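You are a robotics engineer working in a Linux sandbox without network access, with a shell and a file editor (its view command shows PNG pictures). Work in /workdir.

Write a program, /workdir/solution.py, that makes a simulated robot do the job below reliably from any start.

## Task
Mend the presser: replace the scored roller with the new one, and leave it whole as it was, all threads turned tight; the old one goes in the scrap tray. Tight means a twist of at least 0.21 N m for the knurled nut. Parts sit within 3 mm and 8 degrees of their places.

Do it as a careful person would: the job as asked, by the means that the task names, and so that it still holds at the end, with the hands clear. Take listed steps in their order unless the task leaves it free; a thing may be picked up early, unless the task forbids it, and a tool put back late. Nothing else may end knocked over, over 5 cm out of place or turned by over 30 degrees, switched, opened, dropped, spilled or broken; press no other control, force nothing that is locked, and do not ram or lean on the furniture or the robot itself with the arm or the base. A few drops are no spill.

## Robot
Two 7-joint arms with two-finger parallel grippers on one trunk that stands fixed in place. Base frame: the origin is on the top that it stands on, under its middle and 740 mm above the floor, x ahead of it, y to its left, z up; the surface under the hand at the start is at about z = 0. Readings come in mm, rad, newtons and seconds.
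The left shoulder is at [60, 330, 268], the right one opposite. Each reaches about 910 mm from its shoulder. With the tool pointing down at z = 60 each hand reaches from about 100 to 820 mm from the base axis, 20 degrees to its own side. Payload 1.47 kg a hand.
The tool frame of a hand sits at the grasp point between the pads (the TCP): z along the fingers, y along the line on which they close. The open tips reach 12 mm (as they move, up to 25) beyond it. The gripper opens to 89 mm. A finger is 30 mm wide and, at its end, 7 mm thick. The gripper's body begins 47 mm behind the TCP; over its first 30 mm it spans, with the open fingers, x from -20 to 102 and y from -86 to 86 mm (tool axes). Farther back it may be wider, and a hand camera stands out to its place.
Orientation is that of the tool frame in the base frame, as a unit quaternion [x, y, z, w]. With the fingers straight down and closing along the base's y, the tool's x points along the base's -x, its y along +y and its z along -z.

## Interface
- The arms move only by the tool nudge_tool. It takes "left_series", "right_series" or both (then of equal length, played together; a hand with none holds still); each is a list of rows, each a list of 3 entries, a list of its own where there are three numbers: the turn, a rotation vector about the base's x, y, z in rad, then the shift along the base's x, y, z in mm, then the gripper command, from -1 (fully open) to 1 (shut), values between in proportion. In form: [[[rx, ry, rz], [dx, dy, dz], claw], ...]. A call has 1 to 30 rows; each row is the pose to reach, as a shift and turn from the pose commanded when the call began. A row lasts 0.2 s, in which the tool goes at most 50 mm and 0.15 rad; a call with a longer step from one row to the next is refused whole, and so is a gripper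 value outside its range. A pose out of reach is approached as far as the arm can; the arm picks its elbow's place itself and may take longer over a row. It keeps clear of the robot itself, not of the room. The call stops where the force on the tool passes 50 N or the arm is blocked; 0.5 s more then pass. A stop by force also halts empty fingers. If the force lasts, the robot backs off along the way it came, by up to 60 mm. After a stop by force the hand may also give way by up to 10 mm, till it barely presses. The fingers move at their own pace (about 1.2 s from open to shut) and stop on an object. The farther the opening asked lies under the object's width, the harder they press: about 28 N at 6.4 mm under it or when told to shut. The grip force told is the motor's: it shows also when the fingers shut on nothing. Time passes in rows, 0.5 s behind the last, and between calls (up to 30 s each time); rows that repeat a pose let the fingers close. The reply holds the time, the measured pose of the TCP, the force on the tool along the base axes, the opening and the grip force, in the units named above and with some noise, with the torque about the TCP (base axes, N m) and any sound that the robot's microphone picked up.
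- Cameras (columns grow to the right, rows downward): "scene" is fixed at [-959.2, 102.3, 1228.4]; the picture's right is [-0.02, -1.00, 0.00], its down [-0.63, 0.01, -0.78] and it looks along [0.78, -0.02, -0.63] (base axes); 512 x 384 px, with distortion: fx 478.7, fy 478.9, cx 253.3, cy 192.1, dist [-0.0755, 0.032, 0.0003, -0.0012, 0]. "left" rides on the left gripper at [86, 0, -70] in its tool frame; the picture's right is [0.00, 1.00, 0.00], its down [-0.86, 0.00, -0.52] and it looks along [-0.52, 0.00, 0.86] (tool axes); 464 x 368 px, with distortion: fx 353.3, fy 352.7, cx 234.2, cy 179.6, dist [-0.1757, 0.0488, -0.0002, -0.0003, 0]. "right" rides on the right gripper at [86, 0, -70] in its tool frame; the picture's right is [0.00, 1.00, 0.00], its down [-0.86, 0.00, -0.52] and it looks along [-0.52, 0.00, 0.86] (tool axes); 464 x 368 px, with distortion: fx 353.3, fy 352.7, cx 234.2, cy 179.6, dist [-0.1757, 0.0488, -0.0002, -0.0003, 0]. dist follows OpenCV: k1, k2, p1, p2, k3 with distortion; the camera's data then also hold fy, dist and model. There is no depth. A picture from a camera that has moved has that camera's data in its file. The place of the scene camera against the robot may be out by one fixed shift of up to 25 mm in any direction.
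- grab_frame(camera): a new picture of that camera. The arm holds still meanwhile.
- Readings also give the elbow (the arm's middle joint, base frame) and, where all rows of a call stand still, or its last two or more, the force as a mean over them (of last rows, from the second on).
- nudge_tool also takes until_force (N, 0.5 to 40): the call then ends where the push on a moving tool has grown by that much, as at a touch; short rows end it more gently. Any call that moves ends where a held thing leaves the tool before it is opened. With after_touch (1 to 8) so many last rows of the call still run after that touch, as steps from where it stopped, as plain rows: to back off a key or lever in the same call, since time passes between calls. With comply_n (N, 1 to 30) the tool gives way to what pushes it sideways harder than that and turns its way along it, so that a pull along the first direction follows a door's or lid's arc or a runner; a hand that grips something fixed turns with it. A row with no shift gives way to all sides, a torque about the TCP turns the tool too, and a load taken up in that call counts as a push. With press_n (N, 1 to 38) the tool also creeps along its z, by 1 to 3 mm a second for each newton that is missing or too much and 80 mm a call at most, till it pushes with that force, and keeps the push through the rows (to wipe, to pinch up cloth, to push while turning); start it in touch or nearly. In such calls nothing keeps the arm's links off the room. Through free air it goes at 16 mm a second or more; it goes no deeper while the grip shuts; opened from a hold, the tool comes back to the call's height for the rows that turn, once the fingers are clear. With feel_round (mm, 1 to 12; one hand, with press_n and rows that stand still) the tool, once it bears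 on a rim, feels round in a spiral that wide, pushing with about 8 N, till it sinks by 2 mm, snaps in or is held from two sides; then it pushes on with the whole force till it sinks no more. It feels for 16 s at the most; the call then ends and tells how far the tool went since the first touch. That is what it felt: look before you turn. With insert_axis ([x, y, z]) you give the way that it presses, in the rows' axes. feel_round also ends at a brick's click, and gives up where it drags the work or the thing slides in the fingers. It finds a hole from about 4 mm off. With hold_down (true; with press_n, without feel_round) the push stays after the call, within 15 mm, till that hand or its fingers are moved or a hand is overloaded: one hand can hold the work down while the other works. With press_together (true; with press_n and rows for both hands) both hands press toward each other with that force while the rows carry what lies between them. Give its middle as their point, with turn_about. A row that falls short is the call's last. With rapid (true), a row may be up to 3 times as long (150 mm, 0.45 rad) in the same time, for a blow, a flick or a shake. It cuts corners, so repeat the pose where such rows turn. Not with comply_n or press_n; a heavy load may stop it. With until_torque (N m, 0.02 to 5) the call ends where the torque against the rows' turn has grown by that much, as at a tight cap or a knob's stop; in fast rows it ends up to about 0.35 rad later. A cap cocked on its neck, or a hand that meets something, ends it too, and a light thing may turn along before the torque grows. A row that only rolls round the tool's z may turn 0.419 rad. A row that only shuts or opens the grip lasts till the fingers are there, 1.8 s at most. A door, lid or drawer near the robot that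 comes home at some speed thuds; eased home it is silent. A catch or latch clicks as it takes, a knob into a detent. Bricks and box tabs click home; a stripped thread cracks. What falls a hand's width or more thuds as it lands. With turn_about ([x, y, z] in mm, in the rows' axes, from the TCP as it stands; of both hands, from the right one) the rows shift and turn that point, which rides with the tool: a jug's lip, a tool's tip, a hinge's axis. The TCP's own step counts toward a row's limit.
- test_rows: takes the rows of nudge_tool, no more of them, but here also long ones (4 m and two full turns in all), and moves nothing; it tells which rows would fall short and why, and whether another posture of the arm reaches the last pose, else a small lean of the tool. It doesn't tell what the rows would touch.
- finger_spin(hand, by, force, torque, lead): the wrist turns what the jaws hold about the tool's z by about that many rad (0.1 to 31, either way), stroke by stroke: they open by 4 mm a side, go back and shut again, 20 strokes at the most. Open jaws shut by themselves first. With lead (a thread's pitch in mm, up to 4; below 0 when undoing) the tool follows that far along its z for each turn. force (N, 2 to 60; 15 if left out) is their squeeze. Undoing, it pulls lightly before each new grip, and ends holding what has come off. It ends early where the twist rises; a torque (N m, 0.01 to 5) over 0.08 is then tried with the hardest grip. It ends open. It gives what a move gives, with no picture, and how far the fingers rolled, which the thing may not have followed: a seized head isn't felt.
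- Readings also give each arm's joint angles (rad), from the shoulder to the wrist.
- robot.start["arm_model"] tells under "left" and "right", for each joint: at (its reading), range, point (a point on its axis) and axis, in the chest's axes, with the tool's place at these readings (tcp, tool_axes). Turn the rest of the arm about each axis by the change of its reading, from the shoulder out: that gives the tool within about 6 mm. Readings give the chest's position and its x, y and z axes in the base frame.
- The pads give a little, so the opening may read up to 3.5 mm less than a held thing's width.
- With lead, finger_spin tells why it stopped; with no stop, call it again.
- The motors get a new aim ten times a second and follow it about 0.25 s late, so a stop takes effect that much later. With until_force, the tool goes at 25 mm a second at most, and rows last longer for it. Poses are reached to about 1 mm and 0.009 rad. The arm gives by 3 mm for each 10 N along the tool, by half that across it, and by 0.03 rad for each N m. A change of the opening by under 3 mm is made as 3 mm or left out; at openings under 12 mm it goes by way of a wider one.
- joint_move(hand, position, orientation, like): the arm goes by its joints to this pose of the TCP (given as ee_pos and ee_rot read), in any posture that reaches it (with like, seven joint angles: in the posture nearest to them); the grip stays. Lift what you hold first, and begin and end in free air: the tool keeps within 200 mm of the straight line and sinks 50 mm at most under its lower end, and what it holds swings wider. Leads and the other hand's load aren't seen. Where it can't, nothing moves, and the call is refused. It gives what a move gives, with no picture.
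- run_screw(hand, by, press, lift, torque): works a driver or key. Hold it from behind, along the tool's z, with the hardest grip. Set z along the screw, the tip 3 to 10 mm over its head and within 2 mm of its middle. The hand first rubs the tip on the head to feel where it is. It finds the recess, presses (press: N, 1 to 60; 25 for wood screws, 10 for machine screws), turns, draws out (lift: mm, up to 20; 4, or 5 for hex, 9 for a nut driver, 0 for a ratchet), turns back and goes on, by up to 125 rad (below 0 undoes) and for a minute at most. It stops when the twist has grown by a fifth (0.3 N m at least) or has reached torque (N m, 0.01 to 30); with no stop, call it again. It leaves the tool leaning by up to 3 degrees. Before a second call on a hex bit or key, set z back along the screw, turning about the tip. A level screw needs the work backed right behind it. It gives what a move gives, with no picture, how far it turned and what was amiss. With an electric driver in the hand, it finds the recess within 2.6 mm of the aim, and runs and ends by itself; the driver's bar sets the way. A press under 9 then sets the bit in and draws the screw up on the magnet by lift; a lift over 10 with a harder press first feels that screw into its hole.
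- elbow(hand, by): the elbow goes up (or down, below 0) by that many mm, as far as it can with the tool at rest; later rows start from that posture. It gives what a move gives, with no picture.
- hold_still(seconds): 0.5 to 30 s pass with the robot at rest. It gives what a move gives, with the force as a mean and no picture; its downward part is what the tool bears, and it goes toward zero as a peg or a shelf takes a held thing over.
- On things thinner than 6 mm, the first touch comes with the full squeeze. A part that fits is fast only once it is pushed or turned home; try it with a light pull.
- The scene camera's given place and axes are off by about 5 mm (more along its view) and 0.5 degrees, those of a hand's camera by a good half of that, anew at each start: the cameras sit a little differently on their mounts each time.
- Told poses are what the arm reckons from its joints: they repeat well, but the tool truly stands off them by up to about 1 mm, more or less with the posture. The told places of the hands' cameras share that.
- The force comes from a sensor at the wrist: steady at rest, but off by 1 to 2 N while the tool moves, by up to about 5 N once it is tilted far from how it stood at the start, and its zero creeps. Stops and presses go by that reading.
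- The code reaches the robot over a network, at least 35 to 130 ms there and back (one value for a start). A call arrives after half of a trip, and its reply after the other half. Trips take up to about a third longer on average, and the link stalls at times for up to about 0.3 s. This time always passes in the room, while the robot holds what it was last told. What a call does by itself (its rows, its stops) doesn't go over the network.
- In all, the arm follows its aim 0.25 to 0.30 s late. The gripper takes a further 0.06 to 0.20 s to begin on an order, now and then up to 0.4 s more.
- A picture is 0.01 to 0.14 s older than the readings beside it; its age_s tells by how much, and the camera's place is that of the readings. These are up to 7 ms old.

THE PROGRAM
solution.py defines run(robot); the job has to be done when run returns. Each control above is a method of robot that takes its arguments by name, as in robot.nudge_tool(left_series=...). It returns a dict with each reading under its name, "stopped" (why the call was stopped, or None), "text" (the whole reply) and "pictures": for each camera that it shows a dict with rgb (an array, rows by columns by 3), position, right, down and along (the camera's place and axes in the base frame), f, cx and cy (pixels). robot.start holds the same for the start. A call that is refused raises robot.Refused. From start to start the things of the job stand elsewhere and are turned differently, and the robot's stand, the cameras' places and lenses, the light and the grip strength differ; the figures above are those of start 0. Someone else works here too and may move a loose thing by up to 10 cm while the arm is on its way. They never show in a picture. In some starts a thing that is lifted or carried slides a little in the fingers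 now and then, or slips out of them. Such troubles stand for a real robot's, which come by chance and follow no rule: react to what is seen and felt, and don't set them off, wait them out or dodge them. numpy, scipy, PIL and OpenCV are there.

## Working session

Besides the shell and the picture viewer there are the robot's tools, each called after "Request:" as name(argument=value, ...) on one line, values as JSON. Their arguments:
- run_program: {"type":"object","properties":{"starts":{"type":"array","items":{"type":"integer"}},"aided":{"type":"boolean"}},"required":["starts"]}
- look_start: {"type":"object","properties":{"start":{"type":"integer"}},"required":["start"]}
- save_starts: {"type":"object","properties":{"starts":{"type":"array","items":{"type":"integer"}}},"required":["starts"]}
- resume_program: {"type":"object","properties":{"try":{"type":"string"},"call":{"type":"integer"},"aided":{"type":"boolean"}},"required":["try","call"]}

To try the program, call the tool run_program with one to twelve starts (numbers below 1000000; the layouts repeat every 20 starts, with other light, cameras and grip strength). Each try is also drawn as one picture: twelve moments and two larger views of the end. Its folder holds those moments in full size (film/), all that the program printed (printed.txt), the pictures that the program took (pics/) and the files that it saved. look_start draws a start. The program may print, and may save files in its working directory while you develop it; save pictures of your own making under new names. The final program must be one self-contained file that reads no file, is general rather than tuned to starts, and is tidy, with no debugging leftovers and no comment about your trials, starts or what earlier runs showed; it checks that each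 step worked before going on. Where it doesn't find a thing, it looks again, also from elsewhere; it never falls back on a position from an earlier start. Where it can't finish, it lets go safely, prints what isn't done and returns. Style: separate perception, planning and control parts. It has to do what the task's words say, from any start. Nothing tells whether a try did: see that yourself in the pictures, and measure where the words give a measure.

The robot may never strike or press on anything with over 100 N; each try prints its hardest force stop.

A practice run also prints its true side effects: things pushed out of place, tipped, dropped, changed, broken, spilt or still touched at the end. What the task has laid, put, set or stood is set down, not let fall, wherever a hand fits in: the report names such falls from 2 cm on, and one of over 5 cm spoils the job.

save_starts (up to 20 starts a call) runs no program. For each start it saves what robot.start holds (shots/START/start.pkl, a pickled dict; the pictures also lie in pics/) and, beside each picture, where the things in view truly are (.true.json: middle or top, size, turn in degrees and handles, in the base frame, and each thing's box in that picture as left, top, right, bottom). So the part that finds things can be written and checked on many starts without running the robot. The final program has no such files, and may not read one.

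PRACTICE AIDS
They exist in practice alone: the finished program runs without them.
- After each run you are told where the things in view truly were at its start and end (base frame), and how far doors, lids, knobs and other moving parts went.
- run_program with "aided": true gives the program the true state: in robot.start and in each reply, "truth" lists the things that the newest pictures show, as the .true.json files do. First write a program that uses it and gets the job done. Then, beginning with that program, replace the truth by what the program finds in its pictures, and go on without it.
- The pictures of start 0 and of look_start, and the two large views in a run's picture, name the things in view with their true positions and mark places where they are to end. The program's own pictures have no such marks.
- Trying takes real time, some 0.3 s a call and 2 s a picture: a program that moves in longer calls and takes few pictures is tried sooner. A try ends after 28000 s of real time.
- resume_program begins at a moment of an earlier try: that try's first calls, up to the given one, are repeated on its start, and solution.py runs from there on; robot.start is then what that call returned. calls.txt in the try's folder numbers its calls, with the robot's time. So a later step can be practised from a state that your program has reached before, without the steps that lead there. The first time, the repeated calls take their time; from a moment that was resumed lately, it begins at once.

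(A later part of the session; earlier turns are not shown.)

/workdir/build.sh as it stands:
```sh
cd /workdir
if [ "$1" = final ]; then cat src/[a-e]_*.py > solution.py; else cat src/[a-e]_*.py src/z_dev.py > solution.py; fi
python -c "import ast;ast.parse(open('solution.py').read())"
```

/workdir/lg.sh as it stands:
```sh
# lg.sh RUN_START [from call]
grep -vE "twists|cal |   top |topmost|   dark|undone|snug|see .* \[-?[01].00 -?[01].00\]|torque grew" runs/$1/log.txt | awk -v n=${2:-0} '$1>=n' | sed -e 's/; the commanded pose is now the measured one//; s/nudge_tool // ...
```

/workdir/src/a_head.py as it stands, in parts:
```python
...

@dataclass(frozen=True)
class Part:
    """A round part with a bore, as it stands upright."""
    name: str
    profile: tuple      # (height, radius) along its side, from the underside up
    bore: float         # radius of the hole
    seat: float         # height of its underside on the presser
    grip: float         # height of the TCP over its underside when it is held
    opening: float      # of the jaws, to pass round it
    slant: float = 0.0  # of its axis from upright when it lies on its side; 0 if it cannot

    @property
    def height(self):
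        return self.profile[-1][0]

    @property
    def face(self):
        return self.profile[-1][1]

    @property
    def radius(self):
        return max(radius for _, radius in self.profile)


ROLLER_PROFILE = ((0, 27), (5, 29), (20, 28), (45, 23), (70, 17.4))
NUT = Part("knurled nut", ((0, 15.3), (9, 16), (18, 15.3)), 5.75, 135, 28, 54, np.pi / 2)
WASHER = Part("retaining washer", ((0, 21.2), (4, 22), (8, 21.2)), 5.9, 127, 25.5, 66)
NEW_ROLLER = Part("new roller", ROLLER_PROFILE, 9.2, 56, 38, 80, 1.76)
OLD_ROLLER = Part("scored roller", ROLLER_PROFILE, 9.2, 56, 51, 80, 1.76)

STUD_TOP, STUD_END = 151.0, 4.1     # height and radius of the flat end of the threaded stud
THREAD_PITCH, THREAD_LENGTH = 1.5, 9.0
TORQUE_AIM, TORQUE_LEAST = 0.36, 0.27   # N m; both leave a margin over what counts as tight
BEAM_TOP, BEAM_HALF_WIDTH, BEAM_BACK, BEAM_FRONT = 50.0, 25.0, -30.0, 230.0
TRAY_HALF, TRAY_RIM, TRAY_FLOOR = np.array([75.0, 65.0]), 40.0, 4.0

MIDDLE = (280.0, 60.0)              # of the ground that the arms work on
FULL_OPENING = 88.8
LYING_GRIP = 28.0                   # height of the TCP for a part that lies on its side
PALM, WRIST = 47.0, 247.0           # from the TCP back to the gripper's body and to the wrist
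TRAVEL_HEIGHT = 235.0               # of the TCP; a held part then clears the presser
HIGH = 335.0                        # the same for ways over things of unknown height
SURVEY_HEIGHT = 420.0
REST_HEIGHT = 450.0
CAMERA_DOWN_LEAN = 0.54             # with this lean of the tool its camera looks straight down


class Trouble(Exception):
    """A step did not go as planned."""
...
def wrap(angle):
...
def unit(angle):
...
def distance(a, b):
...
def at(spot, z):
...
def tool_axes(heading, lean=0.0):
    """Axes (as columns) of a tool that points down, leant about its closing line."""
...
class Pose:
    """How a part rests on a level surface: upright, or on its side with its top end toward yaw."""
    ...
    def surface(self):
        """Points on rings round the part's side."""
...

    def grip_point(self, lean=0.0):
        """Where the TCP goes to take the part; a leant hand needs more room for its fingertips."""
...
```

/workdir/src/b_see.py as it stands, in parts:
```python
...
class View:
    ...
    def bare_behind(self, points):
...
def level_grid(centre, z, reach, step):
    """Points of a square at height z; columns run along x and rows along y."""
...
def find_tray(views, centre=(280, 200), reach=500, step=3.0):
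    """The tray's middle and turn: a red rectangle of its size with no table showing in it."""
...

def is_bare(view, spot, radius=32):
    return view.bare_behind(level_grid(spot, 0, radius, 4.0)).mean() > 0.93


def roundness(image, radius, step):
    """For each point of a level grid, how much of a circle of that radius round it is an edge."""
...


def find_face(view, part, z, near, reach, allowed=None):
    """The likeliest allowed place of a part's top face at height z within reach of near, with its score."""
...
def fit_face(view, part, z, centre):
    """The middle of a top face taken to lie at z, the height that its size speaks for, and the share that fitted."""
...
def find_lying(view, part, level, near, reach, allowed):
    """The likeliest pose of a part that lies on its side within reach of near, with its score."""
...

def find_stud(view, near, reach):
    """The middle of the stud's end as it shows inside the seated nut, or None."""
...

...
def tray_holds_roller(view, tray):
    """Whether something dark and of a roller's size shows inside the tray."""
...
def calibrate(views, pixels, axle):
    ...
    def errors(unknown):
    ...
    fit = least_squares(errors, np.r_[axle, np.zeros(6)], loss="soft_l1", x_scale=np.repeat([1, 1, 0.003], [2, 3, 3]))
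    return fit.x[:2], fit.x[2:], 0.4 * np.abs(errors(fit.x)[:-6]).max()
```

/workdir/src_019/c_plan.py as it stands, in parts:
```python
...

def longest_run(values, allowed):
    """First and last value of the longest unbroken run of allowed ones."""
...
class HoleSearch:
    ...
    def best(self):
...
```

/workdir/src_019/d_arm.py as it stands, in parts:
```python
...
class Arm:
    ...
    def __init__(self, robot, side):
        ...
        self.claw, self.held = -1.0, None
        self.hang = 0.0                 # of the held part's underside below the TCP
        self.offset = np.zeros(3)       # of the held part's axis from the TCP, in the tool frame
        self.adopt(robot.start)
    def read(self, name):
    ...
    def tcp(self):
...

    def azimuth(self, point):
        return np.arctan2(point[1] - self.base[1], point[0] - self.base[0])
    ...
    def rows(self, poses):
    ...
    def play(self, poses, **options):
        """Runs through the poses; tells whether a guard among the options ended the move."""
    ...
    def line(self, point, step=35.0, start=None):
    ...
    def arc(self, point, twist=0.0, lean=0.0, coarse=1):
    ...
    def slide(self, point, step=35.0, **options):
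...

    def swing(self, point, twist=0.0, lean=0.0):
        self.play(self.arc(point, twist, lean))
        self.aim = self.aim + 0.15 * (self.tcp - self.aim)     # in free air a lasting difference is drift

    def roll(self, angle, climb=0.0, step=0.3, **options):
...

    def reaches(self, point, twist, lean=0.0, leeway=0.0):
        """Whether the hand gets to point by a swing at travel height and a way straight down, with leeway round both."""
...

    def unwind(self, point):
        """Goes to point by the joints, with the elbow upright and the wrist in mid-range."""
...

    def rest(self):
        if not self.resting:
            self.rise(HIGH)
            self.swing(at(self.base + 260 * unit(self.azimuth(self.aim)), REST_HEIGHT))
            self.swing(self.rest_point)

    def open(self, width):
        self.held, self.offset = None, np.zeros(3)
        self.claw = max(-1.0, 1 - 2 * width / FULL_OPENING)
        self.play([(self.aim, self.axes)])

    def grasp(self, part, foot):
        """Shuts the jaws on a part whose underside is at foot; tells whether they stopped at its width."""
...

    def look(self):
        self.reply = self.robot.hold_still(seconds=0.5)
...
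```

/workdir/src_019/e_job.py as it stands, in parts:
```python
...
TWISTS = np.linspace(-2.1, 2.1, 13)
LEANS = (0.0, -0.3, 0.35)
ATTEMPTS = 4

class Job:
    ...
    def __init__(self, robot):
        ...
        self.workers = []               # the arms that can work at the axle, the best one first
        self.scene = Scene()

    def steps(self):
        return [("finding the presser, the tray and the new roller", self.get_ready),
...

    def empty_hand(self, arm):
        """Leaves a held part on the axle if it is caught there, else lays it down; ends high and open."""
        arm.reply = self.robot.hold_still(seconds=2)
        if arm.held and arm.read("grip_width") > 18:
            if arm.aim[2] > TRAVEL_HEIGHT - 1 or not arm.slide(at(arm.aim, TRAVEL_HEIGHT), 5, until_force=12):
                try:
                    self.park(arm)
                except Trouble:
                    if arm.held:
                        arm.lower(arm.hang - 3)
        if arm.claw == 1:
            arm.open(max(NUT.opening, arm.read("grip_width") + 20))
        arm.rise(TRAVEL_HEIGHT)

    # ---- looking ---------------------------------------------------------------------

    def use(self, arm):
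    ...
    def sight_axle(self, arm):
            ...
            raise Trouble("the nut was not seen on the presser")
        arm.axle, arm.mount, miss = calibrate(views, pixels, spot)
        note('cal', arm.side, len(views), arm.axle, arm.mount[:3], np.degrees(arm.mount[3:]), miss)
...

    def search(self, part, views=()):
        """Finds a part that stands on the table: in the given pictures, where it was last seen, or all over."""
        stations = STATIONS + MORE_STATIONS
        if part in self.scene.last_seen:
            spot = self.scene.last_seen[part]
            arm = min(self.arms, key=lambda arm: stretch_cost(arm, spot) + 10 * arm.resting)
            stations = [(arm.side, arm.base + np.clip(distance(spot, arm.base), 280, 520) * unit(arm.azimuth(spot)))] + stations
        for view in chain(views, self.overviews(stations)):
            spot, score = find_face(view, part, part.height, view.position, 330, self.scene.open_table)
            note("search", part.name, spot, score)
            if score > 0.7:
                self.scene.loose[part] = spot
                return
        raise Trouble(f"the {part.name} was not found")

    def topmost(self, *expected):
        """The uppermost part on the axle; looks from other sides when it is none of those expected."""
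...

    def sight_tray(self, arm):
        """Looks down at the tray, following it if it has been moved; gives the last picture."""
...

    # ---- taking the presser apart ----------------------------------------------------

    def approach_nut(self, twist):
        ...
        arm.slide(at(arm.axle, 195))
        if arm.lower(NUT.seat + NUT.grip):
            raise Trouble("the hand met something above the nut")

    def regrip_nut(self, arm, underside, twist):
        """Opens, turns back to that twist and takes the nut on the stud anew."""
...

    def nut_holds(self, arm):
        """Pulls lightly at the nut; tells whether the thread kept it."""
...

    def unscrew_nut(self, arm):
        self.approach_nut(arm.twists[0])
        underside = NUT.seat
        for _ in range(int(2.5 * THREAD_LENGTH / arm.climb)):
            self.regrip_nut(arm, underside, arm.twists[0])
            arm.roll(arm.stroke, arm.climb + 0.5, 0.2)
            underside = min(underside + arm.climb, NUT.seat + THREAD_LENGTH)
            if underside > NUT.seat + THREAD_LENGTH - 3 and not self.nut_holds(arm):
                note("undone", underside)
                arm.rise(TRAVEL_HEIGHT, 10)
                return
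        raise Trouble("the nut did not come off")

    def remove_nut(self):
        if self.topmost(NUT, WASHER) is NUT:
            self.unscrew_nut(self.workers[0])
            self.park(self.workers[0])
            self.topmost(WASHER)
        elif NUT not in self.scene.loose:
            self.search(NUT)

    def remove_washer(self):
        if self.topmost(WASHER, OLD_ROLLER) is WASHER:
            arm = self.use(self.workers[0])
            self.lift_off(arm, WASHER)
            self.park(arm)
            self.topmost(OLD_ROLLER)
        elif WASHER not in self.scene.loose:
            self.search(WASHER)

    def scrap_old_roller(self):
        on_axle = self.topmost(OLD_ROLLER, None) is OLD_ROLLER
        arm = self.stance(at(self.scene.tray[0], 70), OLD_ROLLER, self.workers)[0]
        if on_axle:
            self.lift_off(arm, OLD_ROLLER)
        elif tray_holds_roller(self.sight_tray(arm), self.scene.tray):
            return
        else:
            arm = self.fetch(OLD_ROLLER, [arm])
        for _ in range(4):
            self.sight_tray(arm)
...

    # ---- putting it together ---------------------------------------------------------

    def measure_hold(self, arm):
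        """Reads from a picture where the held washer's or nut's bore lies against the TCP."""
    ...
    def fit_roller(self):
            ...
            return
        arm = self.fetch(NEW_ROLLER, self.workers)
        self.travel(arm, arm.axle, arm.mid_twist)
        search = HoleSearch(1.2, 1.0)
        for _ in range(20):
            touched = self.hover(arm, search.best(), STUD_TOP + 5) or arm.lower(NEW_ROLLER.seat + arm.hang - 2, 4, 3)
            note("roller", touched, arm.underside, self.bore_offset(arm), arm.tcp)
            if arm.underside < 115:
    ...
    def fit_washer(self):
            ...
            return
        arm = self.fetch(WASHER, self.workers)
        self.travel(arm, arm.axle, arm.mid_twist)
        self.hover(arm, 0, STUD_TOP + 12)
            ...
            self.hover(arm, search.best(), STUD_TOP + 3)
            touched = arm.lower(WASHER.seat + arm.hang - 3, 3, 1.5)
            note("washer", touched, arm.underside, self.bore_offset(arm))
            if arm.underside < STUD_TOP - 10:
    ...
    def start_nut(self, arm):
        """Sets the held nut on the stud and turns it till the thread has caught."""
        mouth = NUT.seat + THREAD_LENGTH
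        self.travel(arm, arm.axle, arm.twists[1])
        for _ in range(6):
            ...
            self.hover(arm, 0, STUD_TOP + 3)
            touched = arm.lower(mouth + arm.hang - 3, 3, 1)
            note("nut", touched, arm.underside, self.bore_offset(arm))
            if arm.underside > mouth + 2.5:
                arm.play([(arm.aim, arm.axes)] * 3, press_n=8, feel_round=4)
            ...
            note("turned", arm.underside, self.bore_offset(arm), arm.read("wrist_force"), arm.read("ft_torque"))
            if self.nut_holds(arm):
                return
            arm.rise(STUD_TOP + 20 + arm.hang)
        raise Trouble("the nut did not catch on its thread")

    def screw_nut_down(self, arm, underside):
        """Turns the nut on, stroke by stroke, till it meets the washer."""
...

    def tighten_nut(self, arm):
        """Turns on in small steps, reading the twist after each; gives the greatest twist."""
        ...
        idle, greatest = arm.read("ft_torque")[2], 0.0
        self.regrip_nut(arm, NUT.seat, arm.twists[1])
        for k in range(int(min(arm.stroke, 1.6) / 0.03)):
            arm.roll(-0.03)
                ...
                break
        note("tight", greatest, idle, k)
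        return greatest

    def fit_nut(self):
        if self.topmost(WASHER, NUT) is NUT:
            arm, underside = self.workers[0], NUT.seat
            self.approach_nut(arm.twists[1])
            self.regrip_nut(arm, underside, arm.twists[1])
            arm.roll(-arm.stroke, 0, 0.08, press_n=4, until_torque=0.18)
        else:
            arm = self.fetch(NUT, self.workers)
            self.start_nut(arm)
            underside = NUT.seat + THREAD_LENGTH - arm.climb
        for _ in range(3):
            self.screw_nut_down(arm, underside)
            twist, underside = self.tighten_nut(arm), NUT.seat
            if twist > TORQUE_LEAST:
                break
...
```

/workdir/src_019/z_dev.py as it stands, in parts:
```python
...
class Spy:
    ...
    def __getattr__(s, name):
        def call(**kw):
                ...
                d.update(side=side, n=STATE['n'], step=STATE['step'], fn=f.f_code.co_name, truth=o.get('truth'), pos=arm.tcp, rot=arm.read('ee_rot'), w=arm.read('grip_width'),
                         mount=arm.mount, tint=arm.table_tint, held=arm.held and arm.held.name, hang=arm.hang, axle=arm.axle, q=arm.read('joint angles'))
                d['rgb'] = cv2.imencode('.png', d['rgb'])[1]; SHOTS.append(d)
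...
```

View /workdir/pics/m.png

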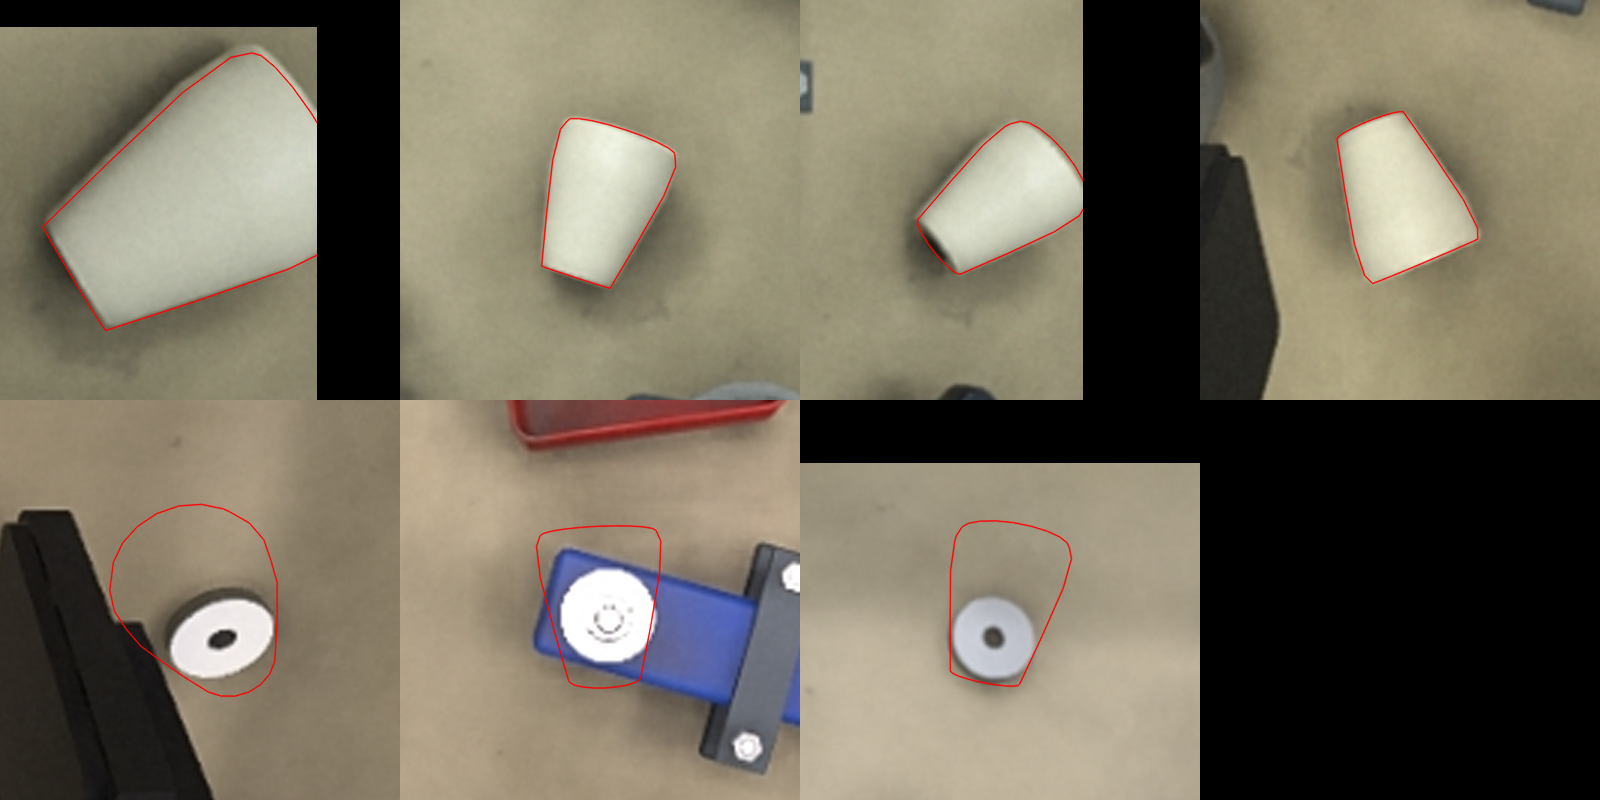

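```bash
cd /workdir && python - <<'E'
p='src/a_head.py'; s=open(p).read()
s=s.replace("(20, 28), (45, 23)","(20, 28.8), (45, 24)")
s=s.replace('''TRAVEL_HEIGHT = 235.0               # of the TCP; a held part then clears the presser
HIGH = 335.0                        # the same for ways over things of unknown height
''','''TRAVEL_HEIGHT = 235.0               # of an empty hand's TCP, well over the presser
HIGH = 335.0                        # the same for ways over things of unknown height
''')
s=s.replace('''camera looks straight down
''','''camera looks straight down
RIGHTING_LEAN = 1.15                # with this lean a part that was taken lying is stood up
''')
s=s.replace('''    def grip_point(self, lean=0.0):''','''    def resembles(self, other, leeway):
        if self.level != other.level or self.lying != other.lying or distance(self.spot, other.spot) > leeway:
            return False
        return not self.lying or abs(np.sin(self.yaw - other.yaw)) < 0.15

    def rights_from(self, heading, lean):
        """Whether the lying part, taken with that heading and lean, comes near enough to upright at RIGHTING_LEAN."""
        reversible = self.part.profile[0][1] == self.part.face
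        return self.lying and (reversible or np.cos(heading - self.yaw) > 0) and lean + self.part.slant < RIGHTING_LEAN + 0.43

    def grip_point(self, lean=0.0):''')
open(p,'w').write(s)

p='src/b_see.py'; s=open(p).read()
a=s.index('def is_bare'); b=s.index('def roundness'); s=s[:a]+s[b:]
s=s.replace('''def find_stud(view''','''def find_part(view, part, near, reach, surfaces):
    """The pose of a loose part within reach of near on one of the surfaces, or None."""
    (spot, score), level = max(((find_face(view, part, level + part.height, near, reach, allowed), level)
                                for level, allowed in surfaces), key=lambda found: found[0][1])
    note("    face", part.name, spot, level, score)
    if score > 0.65:
        return Pose(part, fit_face(view, part, level + part.height, spot)[0], level)
    if part.slant:
        pose, score = max((find_lying(view, part, level, near, reach, allowed) for level, allowed in surfaces),
                          key=lambda found: found[1])
        note("    lying", pose.spot, pose.level, pose.yaw, score)
        if score > 0.58:
            return pose
    return None


def find_stud(view''')
open(p,'w').write(s)

p='src/c_plan.py'; s=open(p).read()
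a=s.index('@dataclass\nclass Block'); b=s.index('def longest_run')
new='''@dataclass
class Block:
    """An upright obstacle: a rectangle with rounded corners, from the table up to top."""
    centre: np.ndarray
    half: tuple
    yaw: float
    rounding: float
    top: float

    def level_gap(self, points):
        """Level distance of each point from the block's ground plan, below zero inside it."""
        offset = points[..., :2] - self.centre
        local = np.abs(offset @ unit(np.array([self.yaw, self.yaw + np.pi / 2])).T) - self.half
        return np.linalg.norm(np.maximum(local, 0), axis=-1) + np.minimum(local.max(-1), 0) - self.rounding

    def gap(self, points):
        return np.maximum(self.level_gap(points), points[..., 2] - self.top)


def post(centre, radius, top):
    return Block(np.array(centre[:2], float), (0, 0), 0.0, radius, top)


def level_gap(blocks, points):
    return np.min([block.level_gap(points) for block in blocks], axis=0)


MAP_STEP = 5.0
UNKNOWN_TOP = 280.0                 # what may stand on ground that was not seen to be bare
WAY_MARGIN = 16.0
PILLARS = [post((60, 330), 65, 400), post((60, -330), 65, 400), post((0, 0), 25, 700)]
TRUNK = [post((0, 0), 47, 50), Block(np.array([-18.0, 0]), (92, 30), 0.0, 0, 108)]
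LEANS = (0.0, -0.17, 0.17, -0.3, 0.35, -0.45, 0.5)
STANCE_TWISTS = np.radians(np.arange(-150, 151, 15))


def hand_outline(opening):
    """Points on fingers, links, body, camera and wrist, in the tool frame."""
    half = opening / 2
    layers = [(-15, 15, half, half + 12, 22), (-15, 15, half, half + 28, -12), (-20, 20, 0, half + 42, -30),
              (-20, 102, 0, 45, -PALM), (-42, 115, 0, 50, -77)]
    hand = [(x, side * y, z) for x0, x1, y0, y1, z in layers for side in (-1, 1)
            for x in np.linspace(x0, x1, int((x1 - x0) / 15) + 2) for y in np.linspace(y0, y1, int((y1 - y0) / 15) + 2)]
    wrist = [(*(48 * unit(k * np.pi / 4)), -z) for k in range(8) for z in np.arange(110, WRIST + 60, 32)]
    return np.array(hand + wrist)


class Scene:
    """What has been seen: where the things are and where the table is bare."""

    def __init__(self):
        self.axle = self.beam_angle = self.tray = None
        self.loose = {}                 # the poses of the parts that are off the presser
        self.last_seen = {}
        self.grid = level_grid(MIDDLE, 0, 700, MAP_STEP)
        self.distances = np.full(self.grid.shape[:2], np.inf)

    def map_ground(self, views):
        """Marks as unknown all ground that is neither seen to be bare nor under a known thing."""
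        free = np.any([view.bare_behind(self.grid) for view in views], axis=0)
        free |= level_gap(self.fixtures() + self.loose_blocks(), self.grid) < 20
        unknown = cv2.morphologyEx((~free).astype(np.uint8), cv2.MORPH_OPEN, np.ones((5, 5)))
        self.distances = MAP_STEP * cv2.distanceTransform(1 - unknown, cv2.DIST_L2, 5)

    def room(self, points):
        """Level distance of each point from unknown ground."""
        cells = np.clip(np.rint((points[..., :2] - self.grid[0, 0, :2]) / MAP_STEP), 0, len(self.grid) - 1).astype(int)
        return self.distances[cells[..., 1], cells[..., 0]]

    def presser(self):
        """The beam, its clamps and the axle with all that may be on it."""
        along = unit(self.beam_angle)
        return [Block(self.axle + along * (BEAM_BACK + BEAM_FRONT) / 2, ((BEAM_FRONT - BEAM_BACK) / 2, BEAM_HALF_WIDTH),
                      self.beam_angle, 0, BEAM_TOP),
                Block(self.axle + along * 140, (75, 58), self.beam_angle, 0, 75),
                post(self.axle, OLD_ROLLER.radius, NUT.seat + NUT.height)]

    def tray_blocks(self):
        """The tray's floor and its four walls."""
        centre, yaw = self.tray
        walls = [Block(centre + TRAY_HALF[k % 2] * unit(yaw + k * np.pi / 2), (0, TRAY_HALF[1 - k % 2]),
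                       yaw + k * np.pi / 2, 4, TRAY_RIM) for k in range(4)]
        return [Block(centre, tuple(TRAY_HALF), yaw, 0, TRAY_FLOOR)] + walls

    def fixtures(self):
        return PILLARS + TRUNK + self.presser() + self.tray_blocks()

    def loose_blocks(self, without=None):
        return [post(pose.spot, pose.part.radius + pose.lying * pose.part.height / 4, pose.top)
                for pose in self.loose.values() if pose.part is not without]

    def surfaces(self):
        """The levels that a part may rest on, each with a test of whether points lie over it."""
        beam, _, axle = self.presser()
        floor, solids = self.tray_blocks()[0], PILLARS + TRUNK[:1] + [beam]
        return [(0.0, lambda points: (level_gap(solids + [floor], points) > 0) & (self.room(points) > 0)),
                (TRAY_FLOOR, lambda points: floor.level_gap(points) < 0),
                (BEAM_TOP, lambda points: (beam.level_gap(points) < 0) & (axle.level_gap(points) > 0))]

    def skyline(self, points):
        """Height of what stands near each point; a loose part counts wherever someone may have pushed it."""
        tops = [block.top * (block.level_gap(points) < 20) for block in self.fixtures() if block.top < HIGH]
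        tops += [block.top * (block.level_gap(points) < 100) for block in self.loose_blocks()]
        return np.max(tops + [UNKNOWN_TOP * (self.room(points) < 12)], axis=0)

    def raise_way(self, poses, outline, floor):
        """Sets the poses of a way just high enough, and not under floor, for an outline to clear all below it."""
        points, tools = (np.array(column) for column in zip(*poses))
        bodies = outline @ tools.transpose(0, 2, 1)
        needed = np.clip((self.skyline(bodies + points[:, None]) + WAY_MARGIN - bodies[..., 2]).max(1), floor, HIGH)
        order = np.arange(len(poses))
        heights = np.maximum((needed - 35 * np.maximum(np.abs(order[:, None] - order) - 1, 0)).max(1),
                             points[0, 2] - 35 * order)
        return [(at(point, z), axes) for point, z, axes in zip(points, heights, tools)]


def stretch_cost(arm, spot):
    """Low where an arm works at ease; close to its foot the elbow swings far out behind."""
    radius = distance(spot, arm.base)
    return 2.0 * max(0, 245 - radius) + 0.02 * abs(radius - 380) + 0.5 * max(0, radius - 620)


def stance_costs(scene, arm, part, point, twists, lean):
    """For each twist, how cramped the hand is round a part with its TCP at point; infinite where it does not fit."""
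    tools = np.array([tool_axes(arm.azimuth(point) + twist, lean) for twist in twists])
    hands = hand_outline(part.opening) @ tools.transpose(0, 2, 1) + point
    gaps = np.min([block.gap(hands).min(-1) for block in scene.fixtures() + scene.loose_blocks(part)], axis=0)
    blind = (scene.room(hands) < 8).mean(-1)
    stretch = np.array([stretch_cost(arm, wrist) for wrist in point - WRIST * tools[:, :, 2]])
    costs = np.maximum(0, 25 - gaps) + 8 * np.maximum(0, 4 - gaps) + 200 * blind + 3 * np.abs(twists) + stretch
    fits = (gaps > -5) & (blind < 0.2) if lean < RIGHTING_LEAN else (gaps > 10) & (blind == 0)
    return np.where(fits & (stretch < 40) & (np.abs(twists) < 2.7), costs, np.inf)


def rank_stances(scene, arms, pose, leans=LEANS):
    """Ways to hold a part in that pose, as (cost, arm, twist, lean), best first."""
    stances = []
    for arm, lean in product(arms, leans):
        azimuth = arm.azimuth(pose.spot)
        twists = wrap(pose.yaw - azimuth + np.array([0, np.pi])) if pose.lying else STANCE_TWISTS
        costs = stance_costs(scene, arm, pose.part, pose.grip_point(lean), twists, lean)
        stances += [(cost + (-40 if pose.rights_from(azimuth + twist, lean) else 100 * abs(lean)), arm, twist, lean)
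                    for cost, twist in zip(costs, twists) if cost < np.inf]
    return sorted(stances, key=lambda stance: stance[0])


def rank_parking(scene, arm, taker, lean):
    """Bare spots for arm to lay its part on and for taker to fetch it from, as (cost, spot, twist), best first."""
    part, spots = arm.held, level_grid(scene.axle, 0, 360, 20.0).reshape(-1, 3)
    room, gaps, pillars = scene.room(spots), level_gap(scene.fixtures(), spots), level_gap(PILLARS, spots)
    ways = np.linspace(at(arm.aim, 0), spots, 12)[2:]
    crossing = (level_gap(scene.fixtures(), ways) < 15).mean(0) + (scene.room(ways) < 60).mean(0)
    length = np.linalg.norm(spots[:, :2] - arm.aim[:2], axis=-1) + np.linalg.norm(spots[:, :2] - scene.axle, axis=-1)
    costs = (0.15 * np.maximum(0, 130 - room) + 0.2 * np.maximum(0, 80 - gaps) + 0.2 * np.maximum(0, 140 - pillars)
             + (0.04 + 0.06 * crossing) * length)
    bare = (room > 65) & (gaps > 45) & (level_gap(scene.loose_blocks(part) + PILLARS, spots) > part.radius + 35)
    sideways = arm.load_lies and lean < RIGHTING_LEAN
    twists = np.radians([-90, 90] if sideways else [-120, -90, -60, -30, 0, 30, 60, 90, 120])
    places = []
    for k in sorted(np.flatnonzero(bare), key=lambda k: costs[k]):
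        spot = spots[k, :2]
        if len(places) < 40 and stretch_cost(taker, spot) < 10:
            stances = stance_costs(scene, arm, part, at(spot, arm.hang_at(lean)), twists, lean) + 2 * np.abs(twists - arm.twist)
            if stances.min() < np.inf:
                places.append((costs[k] + stances.min(), spot, twists[stances.argmin()]))
    return sorted(places, key=lambda place: place[0])


'''
s=s[:a]+new+s[b:]
open(p,'w').write(s)

p='src/d_arm.py'; s=open(p).read()
s=s.replace('''        self.hang = 0.0                 # of the held part's underside below the TCP
''','''        self.load = np.zeros((0, 3))    # points on the held part, in the tool frame
        self.load_lies = self.load_rights = False
''')
s=s.replace('''    @property
    def underside(self):''','''    @property
    def hang(self):
        return self.hang_at(self.lean)

    @property
    def underside(self):''')
s=s.replace('''    def azimuth(self, point):''','''    @property
    def outline(self):
        hand = hand_outline(self.read("grip_width"))
        return np.vstack([hand, self.load]) if self.held else hand

    def hang_at(self, lean):
        """How far the held part reaches below the TCP when the hand has that lean."""
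        return -(self.load @ tool_axes(0, lean)[2]).min()

    def azimuth(self, point):''')
a=s.index('    def reaches('); b=s.index('    def unwind(')
s=s[:a]+'''    def can_play(self, poses):
        some = poses[::-1][::len(poses) // 30 + 1][::-1]
        return "every row is in reach" in self.robot.test_rows(**self.rows(some))["text"]

    def reaches(self, point, twist, lean=0.0, leeway=0.0):
        """Whether the hand gets to point by a swing at travel height and a way straight down, with leeway round both."""
        poses = self.arc(at(point, TRAVEL_HEIGHT), twist, lean, coarse=3)
        top, axes = poses[-1]
        ring = [at(leeway * unit(k * np.pi / 2), 0) for k in range(4)]
        poses += [(top + shift, axes) for shift in ring] + self.line(point, 60, (top, axes))
        return self.can_play(poses + [(point + shift, axes) for shift in ring])

'''+s[b:]
a=s.index('    def rest('); b=s.index('    def open(')
s=s[:a]+'''    def rest(self):
        """Goes high up beside the trunk, out of the other arm's way."""
        if not self.resting:
            try:
                self.rise(HIGH)
                self.swing(at(self.base + 260 * unit(self.azimuth(self.aim)), REST_HEIGHT))
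                self.swing(self.rest_point)
            except Trouble:
                self.unwind(self.rest_point)

'''+s[b:]
a=s.index('    def grasp('); b=s.index('    def look(')
s=s[:a]+'''    def grasp(self, pose):
        """Shuts the jaws on a part in that pose; tells whether they stopped at its width."""
        part, self.claw = pose.part, 1.0
        self.play([(self.aim, self.axes)] * 3)
        if 2 * part.face - 6 < self.read("grip_width") < 2 * part.radius + 4:
            self.held, self.load = part, (pose.surface() - self.tcp) @ tool_axes(self.heading, self.lean)
            self.load_lies, self.load_rights = pose.lying, pose.rights_from(self.heading, self.lean)
            self.offset = np.array([(pose.spot - self.tcp[:2]) @ unit(self.heading), 0, 0])
        return self.held is part

'''+s[b:]
open(p,'w').write(s)
E
```

```text
(no output)
```

```bash
cd /workdir && grep -c "raise_way" src/c_plan.py && grep -c "hang_at" src/d_arm.py && python - <<'E'
p='src/e_job.py'; s=open(p).read()
def sub(a,b,new):
    global s
    i=s.index(a); j=s.index(b,i); s=s[:i]+new+s[j:]
def rep(a,b):
    global s
    assert a in s,a
    s=s.replace(a,b)
rep("LEANS = (0.0, -0.3, 0.35)\n","")
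rep('''        self.scene = Scene()
''','''        self.scene = Scene()
        self.nut_level = NUT.seat       # of the nut's underside, as far as it has been turned
''')
sub('    def empty_hand(','    # ---- looking','''    def empty_hand(self, arm):
        """Leaves a held part on the axle if it is caught there, else lays it down; ends high and open."""
        arm.reply = self.robot.hold_still(seconds=2)
        if arm.held and arm.read("grip_width") > 18:
            threaded = distance(arm.aim, self.scene.axle) < 15 and arm.underside < STUD_TOP + 5
            if not threaded or not arm.slide(at(arm.aim, STUD_TOP + arm.hang + 6), 4, until_force=12):
                try:
                    self.park(arm)
                except Trouble:
                    if arm.held:
                        arm.lower(arm.hang - 3)
        if arm.claw == 1:
            arm.open(max(NUT.opening, arm.read("grip_width") + 20))
        arm.rise(TRAVEL_HEIGHT)

''')
sub('    def search(','    def topmost(','''    def search(self, part, views=()):
        """Finds a loose part: in the given pictures, where it was last seen, or all over."""
        stations = STATIONS + MORE_STATIONS
        if part in self.scene.last_seen:
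            spot = self.scene.last_seen[part]
            arm = min(self.arms, key=lambda arm: stretch_cost(arm, spot) + 10 * arm.resting)
            stations = [(arm.side, arm.base + np.clip(distance(spot, arm.base), 280, 520) * unit(arm.azimuth(spot)))] + stations
        for view in chain(views, self.overviews(stations)):
            pose = find_part(view, part, view.position, 360, self.scene.surfaces())
            if pose:
                note("found", part.name, pose.spot, pose.level, pose.yaw)
                self.scene.loose[part] = pose
                return
        raise Trouble(f"the {part.name} was not found")

''')
sub('    def sight_tray(','    # ---- taking the presser apart','''    def sight_tray(self):
        """Looks down at the tray, following it if it has been moved; gives the picture and a stance over the tray."""
        for _ in range(4):
            centre = self.scene.tray[0]
            arm, twist, lean = stance = self.stance(Pose(OLD_ROLLER, centre, TRAY_FLOOR + 10), self.workers)
            arm.rise(HIGH)
            arm.swing(at(centre + (25 - 380 * lean) * unit(arm.azimuth(centre) + twist), HIGH), twist, lean)
            view = arm.look()
            tray = find_tray([view], centre, 250)
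            if tray and distance(tray[0], centre) < 20:
                self.scene.tray = tray
                return view, stance
            self.scene.tray = tray or find_tray(list(self.overviews(STATIONS))) or self.scene.tray
        raise Trouble("the tray was not found")

    # ---- taking and laying down ------------------------------------------------------

    def travel(self, arm, spot, twist, lean=0.0):
        """Goes over a spot: empty at travel height, with a part no higher than the things on the way call for."""
        level = [(arm.aim, arm.axes)] + arm.arc(at(spot, arm.aim[2]), twist, lean)
        for floor in (0, TRAVEL_HEIGHT) if arm.held else (TRAVEL_HEIGHT,):
            way = self.scene.raise_way(level, arm.outline, floor)
            way = arm.line(way[0][0]) + way[1:]
            if floor or arm.can_play(way):
                break
        note("way", arm.held and arm.held.name, arm.aim, spot, [int(p[2]) for p, _ in way]) if arm.held else None
        if not arm.held:
            way += arm.line(at(spot, TRAVEL_HEIGHT), start=way[-1])
        arm.glide(way)

    def stance(self, pose, arms, preferred=()):
        """The arm, twist and lean best suited to hold a part in that pose, among those that get there."""
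        stances = sorted(rank_stances(self.scene, arms, pose), key=lambda stance: stance[0] - 40 * (stance[1] in preferred))
        for leeway, (_, arm, twist, lean) in product((10, 3), stances):
            self.use(arm).rise(TRAVEL_HEIGHT)
            if arm.reaches(pose.grip_point(lean), twist, lean, leeway):
                note("stance", pose.part.name, arm.side, twist, lean, _, pose.spot, leeway)
                return arm, twist, lean
        raise Trouble(f"no hand gets to where the {pose.part.name} is needed")

    def pick_up(self, part, takers):
        """Takes a loose part, following it if it has been moved; gives the arm that holds it."""
        loose = self.scene.loose
        for _ in range(6):
            if part not in loose:
                self.search(part)
            arm, twist, lean = self.stance(loose[part], self.arms, takers)
            arm.open(part.opening)
            self.travel(arm, loose[part].spot, twist, lean)
            arm.lower(min(TRAVEL_HEIGHT, loose[part].top + 220 + 330 * min(lean, 0)) - 1)
            if self.close_in(arm, part) and arm.grasp(loose[part]):
                del loose[part]
                arm.rise(arm.aim[2] + WAY_MARGIN, 8)
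                return arm
            arm.open(part.opening)
            arm.rise(TRAVEL_HEIGHT)
        raise Trouble(f"the {part.name} could not be picked up")

    def fetch(self, part, takers):
        """Gives one of those arms holding the part upright from straight above, by way of a better spot if need be."""
        for _ in range(5):
            arm = self.pick_up(part, takers)
            if arm in takers and abs(arm.lean) < 0.1 and not arm.load_lies:
                return arm
            self.park(arm, takers[0])
        raise Trouble(f"the {part.name} could not be taken from straight above")

    def close_in(self, arm, part):
        """Comes down round a part in stages, looking before each; tells whether it got there."""
        scene = self.scene
        for above, leeway in ((60, 20), (18, 8), (None, 4)):
            expected = scene.loose.pop(part)
            scene.last_seen[part] = expected.spot
            pose = find_part(arm.look(), part, expected.spot, 130, scene.surfaces())
            note("see", part.name, pose and (pose.spot - expected.spot, pose.level, pose.yaw))
            if pose or above != 60:
                scene.loose[part] = pose or expected
            if not pose or not pose.resembles(expected, leeway):
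                return False
            arm.slide(at(pose.spot, arm.aim[2]))
            if arm.lower(pose.top + above if above else pose.grip_point(arm.lean)[2], step=5):
                return False
        return True

    def set_down(self, arm, level):
        """Lowers the held part till it stands on that level and lets go; tells whether it did."""
        part, rest, spot = arm.held, level + arm.hang, arm.aim[:2]
        arm.slide(at(spot, min(arm.aim[2], rest + 90)))
        touched = (arm.aim[2] > rest + 20 and arm.lower(rest + 12, 6, 5)) or arm.lower(rest - 6, 4, 2)
        note("down", part.name, touched, arm.tcp[2] - rest)
        if not touched or arm.tcp[2] > rest + (28 if part.height > 50 else 12):
            arm.rise(arm.aim[2] + WAY_MARGIN)
            return False
        arm.open(part.opening)
        self.scene.loose[part] = Pose(part, spot, level)
        arm.rise(level + part.height + 40, 15)
        arm.rise(TRAVEL_HEIGHT)
        return True

    def park(self, arm, taker=None):
        """Lays the held part on a bare spot of the table, standing it up if it was taken lying in a way that allows it."""
        part, tried = arm.held, []
        for lean in [RIGHTING_LEAN] * arm.load_rights + [arm.lean]:
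            for _, spot, twist in rank_parking(self.scene, arm, taker or self.workers[0], lean):
                if all(distance(spot, other) > 50 for other in tried) and arm.reaches(at(spot, arm.hang_at(lean)), twist, lean, 5):
                    note("park", part.name, spot, twist, lean, _)
                    tried.append(spot)
                    self.travel(arm, spot, twist, lean)
                    if self.set_down(arm, 0):
                        return
        raise Trouble(f"no place was found for the {part.name}")

    def retrieve(self, part):
        """Finds a part that got away, and takes it to the table if it fell into the tray or onto the beam."""
        if part not in self.scene.loose:
            self.search(part)
        if self.scene.loose[part].level > 0:
            self.park(self.pick_up(part, self.workers))

    def lift_off(self, arm, part):
        """Takes the topmost loose part off the axle."""
        arm.open(part.opening)
        self.travel(arm, arm.axle, arm.mid_twist)
        arm.slide(at(arm.axle, 190))
        if arm.lower(part.seat + part.grip) and arm.tcp[2] > part.seat + part.grip + 4:
            raise Trouble(f"the hand met something above the {part.name}")
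        if not arm.grasp(Pose(part, arm.axle, part.seat)):
            raise Trouble(f"the {part.name} is not between the jaws")
        if arm.slide(at(arm.aim, STUD_TOP + arm.hang + 6), 4, until_force=20):
            raise Trouble(f"the {part.name} stuck on the axle")

''')
sub('    def regrip_nut(','    def nut_holds(','''    def regrip_nut(self, arm, twist):
        """Opens, turns back to that twist and takes the nut on the stud anew."""
        pose = Pose(NUT, arm.axle, self.nut_level)
        arm.open(NUT.opening - 6)
        arm.swing(pose.grip_point(), twist)
        if not arm.grasp(pose):
            raise Trouble("the nut is not between the jaws")
        arm.offset = np.zeros(3)

''')
rep("        if arm.lower(NUT.seat + NUT.grip):","        if arm.lower(self.nut_level + NUT.grip):")
sub('    def unscrew_nut(','    # ---- putting it together','''    def unscrew_nut(self, arm):
        self.approach_nut(arm.twists[0])
        for _ in range(int(2.5 * THREAD_LENGTH / arm.climb)):
            self.regrip_nut(arm, arm.twists[0])
            arm.roll(arm.stroke, arm.climb + 0.5, 0.2)
            self.nut_level = min(self.nut_level + arm.climb, THREAD_MOUTH)
            if self.nut_level > THREAD_MOUTH - 3 and not self.nut_holds(arm):
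                note("undone", self.nut_level)
                arm.rise(STUD_TOP + arm.hang + 10, 6)
                return
        raise Trouble("the nut did not come off")

    def remove_nut(self):
        if self.topmost(NUT, WASHER) is NUT:
            self.unscrew_nut(self.workers[0])
            self.park(self.workers[0])
            self.topmost(WASHER)
        self.retrieve(NUT)

    def remove_washer(self):
        if self.topmost(WASHER, OLD_ROLLER) is WASHER:
            arm = self.use(self.workers[0])
            self.lift_off(arm, WASHER)
            self.park(arm)
            self.topmost(OLD_ROLLER)
        self.retrieve(WASHER)

    def scrap_old_roller(self):
        on_axle = self.topmost(OLD_ROLLER, None) is OLD_ROLLER
        view, (arm, twist, lean) = self.sight_tray()
        if on_axle:
            self.lift_off(arm, OLD_ROLLER)
        elif tray_holds_roller(view, self.scene.tray):
            return
        else:
            self.fetch(OLD_ROLLER, [arm])
        self.travel(arm, self.scene.tray[0], twist, lean)
        if not self.set_down(arm, TRAY_FLOOR) or not tray_holds_roller(self.sight_tray()[0], self.scene.tray):
            raise Trouble("the scored roller is not in the tray")

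''')
rep('''        arm = self.fetch(NEW_ROLLER, self.workers)
        self.travel(arm, arm.axle, arm.mid_twist)''','''        arm = self.bring_to_axle(NEW_ROLLER)''')
rep('''        arm = self.fetch(WASHER, self.workers)
        self.travel(arm, arm.axle, arm.mid_twist)''','''        arm = self.bring_to_axle(WASHER)''')
rep('''    def measure_hold(self, arm):''','''    def bring_to_axle(self, part):
        arm = self.fetch(part, self.workers)
        self.travel(arm, arm.axle, np.clip(arm.twist, arm.twists[0] + 0.35, arm.twists[1] - 0.35))
        return arm

    def measure_hold(self, arm):''')
rep('''        mouth = NUT.seat + THREAD_LENGTH
''','')
rep("arm.lower(mouth + arm.hang","arm.lower(THREAD_MOUTH + arm.hang"); rep("> mouth + 2.5","> THREAD_MOUTH + 2.5")
rep('''            if self.nut_holds(arm):
                return
''','''            if self.nut_holds(arm):
                self.nut_level = THREAD_MOUTH - arm.climb
                return
''')
sub('    def screw_nut_down(','    def tighten_nut(','''    def screw_nut_down(self, arm):
        """Turns the nut on, stroke by stroke, till it meets the washer."""
        for _ in range(int(2 * THREAD_LENGTH / arm.climb)):
            self.regrip_nut(arm, arm.twists[1])
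            drop = min(arm.climb, self.nut_level - NUT.seat)
            self.nut_level -= drop
            if arm.roll(-arm.stroke, -drop, 0.14 if self.nut_level > NUT.seat + 0.5 else 0.08, until_torque=0.18):
                note("snug", self.nut_level, arm.twist, arm.read("ft_torque"))
                self.nut_level = NUT.seat
                return
        raise Trouble("the nut did not meet the washer")

''')
rep("self.regrip_nut(arm, NUT.seat, arm.twists[1])\n        for k in","self.regrip_nut(arm, arm.twists[1])\n        for _ in")
rep('note("tight", greatest, idle, k)','note("tight", greatest, idle, _)')
sub('    def fit_nut(','            if twist > TORQUE_LEAST','''    def fit_nut(self):
        if self.topmost(WASHER, NUT) is NUT:
            arm = self.workers[0]
            self.approach_nut(arm.twists[1])
            self.regrip_nut(arm, arm.twists[1])
            arm.roll(-arm.stroke, 0, 0.08, press_n=4, until_torque=0.18)
        else:
            arm = self.fetch(NUT, self.workers)
            self.start_nut(arm)
        for _ in range(3):
            self.screw_nut_down(arm)
            twist = self.tighten_nut(arm)
''')
rep('''            touched = self.hover(arm, search.best(), STUD_TOP + 5) or arm.lower(NEW_ROLLER.seat + arm.hang - 2, 4, 3)
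            note("roller", touched, arm''','''            if not self.hover(arm, search.best(), STUD_TOP + 5):
                arm.lower(NEW_ROLLER.seat + arm.hang - 2, 4, 3)
            note("roller", arm''')
rep("            touched = arm.lower(WASHER","            arm.lower(WASHER"); rep('note("washer", touched, ','note("washer", ')
rep("            touched = arm.lower(THREAD_MOUTH","            arm.lower(THREAD_MOUTH"); rep('note("nut", touched, ','note("nut", ')
rep("arm.axle, arm.mount, miss = calibrate","arm.axle, arm.mount = calibrate"); rep(", miss)",")")
open(p,'w').write(s)

p='src/b_see.py'; s=open(p).read()
rep("    return fit.x[:2], fit.x[2:], 0.4 * np.abs(errors(fit.x)[:-6]).max()","    return fit.x[:2], fit.x[2:]")
open(p,'w').write(s)
p='src/a_head.py'; s=open(p).read()
rep("THREAD_PITCH, THREAD_LENGTH = 1.5, 9.0\n","THREAD_PITCH, THREAD_LENGTH = 1.5, 9.0\nTHREAD_MOUTH = NUT.seat + THREAD_LENGTH   # height of the nut's underside where it meets the thread\n")
open(p,'w').write(s)
p='src/d_arm.py'; s=open(p).read()
rep('''    def swing(self, point, twist=0.0, lean=0.0):
        self.play(self.arc(point, twist, lean))
        self.aim = self.aim + 0.15 * (self.tcp - self.aim)     # in free air a lasting difference is drift
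''','''    def glide(self, poses):
        self.play(poses)
        self.aim = self.aim + 0.15 * (self.tcp - self.aim)     # in free air a lasting difference is drift

    def swing(self, point, twist=0.0, lean=0.0):
        self.glide(self.arc(point, twist, lean))
''')
open(p,'w').write(s)
E
sed -i 's/hang=arm.hang,/hang=arm.held and arm.hang,/' src/z_dev.py; sh build.sh; grep -n "underside\b" src/e_job.py | head -30
```

```text
1
2
22:        self.nut_level = NUT.seat       # of the nut's underside, as far as it has been turned
61:            threaded = distance(arm.aim, self.scene.axle) < 15 and arm.underside < STUD_TOP + 5
382:    def hover(self, arm, shift, underside):
383:        """Holds the part's bore that far beside the axle and lowers its underside to that height."""
385:        return arm.lower(underside + arm.hang, 4, 5)
400:            note("roller", arm.underside, self.bore_offset(arm), arm.tcp)
401:            if arm.underside < 115:
409:            note("pushed", arm.underside)
424:            note("washer", arm.underside, self.bore_offset(arm))
425:            if arm.underside < STUD_TOP - 10:
443:            note("nut", arm.underside, self.bore_offset(arm))
444:            if arm.underside > THREAD_MOUTH + 2.5:
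446:                note("felt", arm.underside, self.bore_offset(arm), arm.reply["stopped"])
448:            note("turned", arm.underside, self.bore_offset(arm), arm.read("wrist_force"), arm.read("ft_torque"))
```

```bash
cd /workdir && python - <<'E'
p='src/e_job.py'; s=open(p).read()
a='''            arm.roll(-arm.stroke, 0, 0.08, press_n=4, until_torque=0.18)
'''
s=s.replace(a,a+'''            self.nut_level = max(NUT.seat, self.nut_level - arm.climb)
''')
open(p,'w').write(s)
E
sed -i 's/|   dark|undone/|   dark|    face|undone/; s/see \.\* .*\\\]|torque grew/see .* \\[\\[-?[01]\\... -?[01]\\...\\] 0.00 None|torque grew/' lg.sh; cat lg.sh; sh build.sh
```

```text
# lg.sh RUN_START [from call]
grep -vE "twists|cal |   top |topmost|   dark|    face|undone|snug|see .* \[\[-?[01]\... -?[01]\...\] 0.00 None|torque grew" runs/$1/log.txt | awk -v n=${2:-0} '$1>=n' | sed -e 's/; the commanded pose is now the measured one//; s/nudge_tool //; s/retaining //; s/knurled //' | cut -c1-${3:-190}
```

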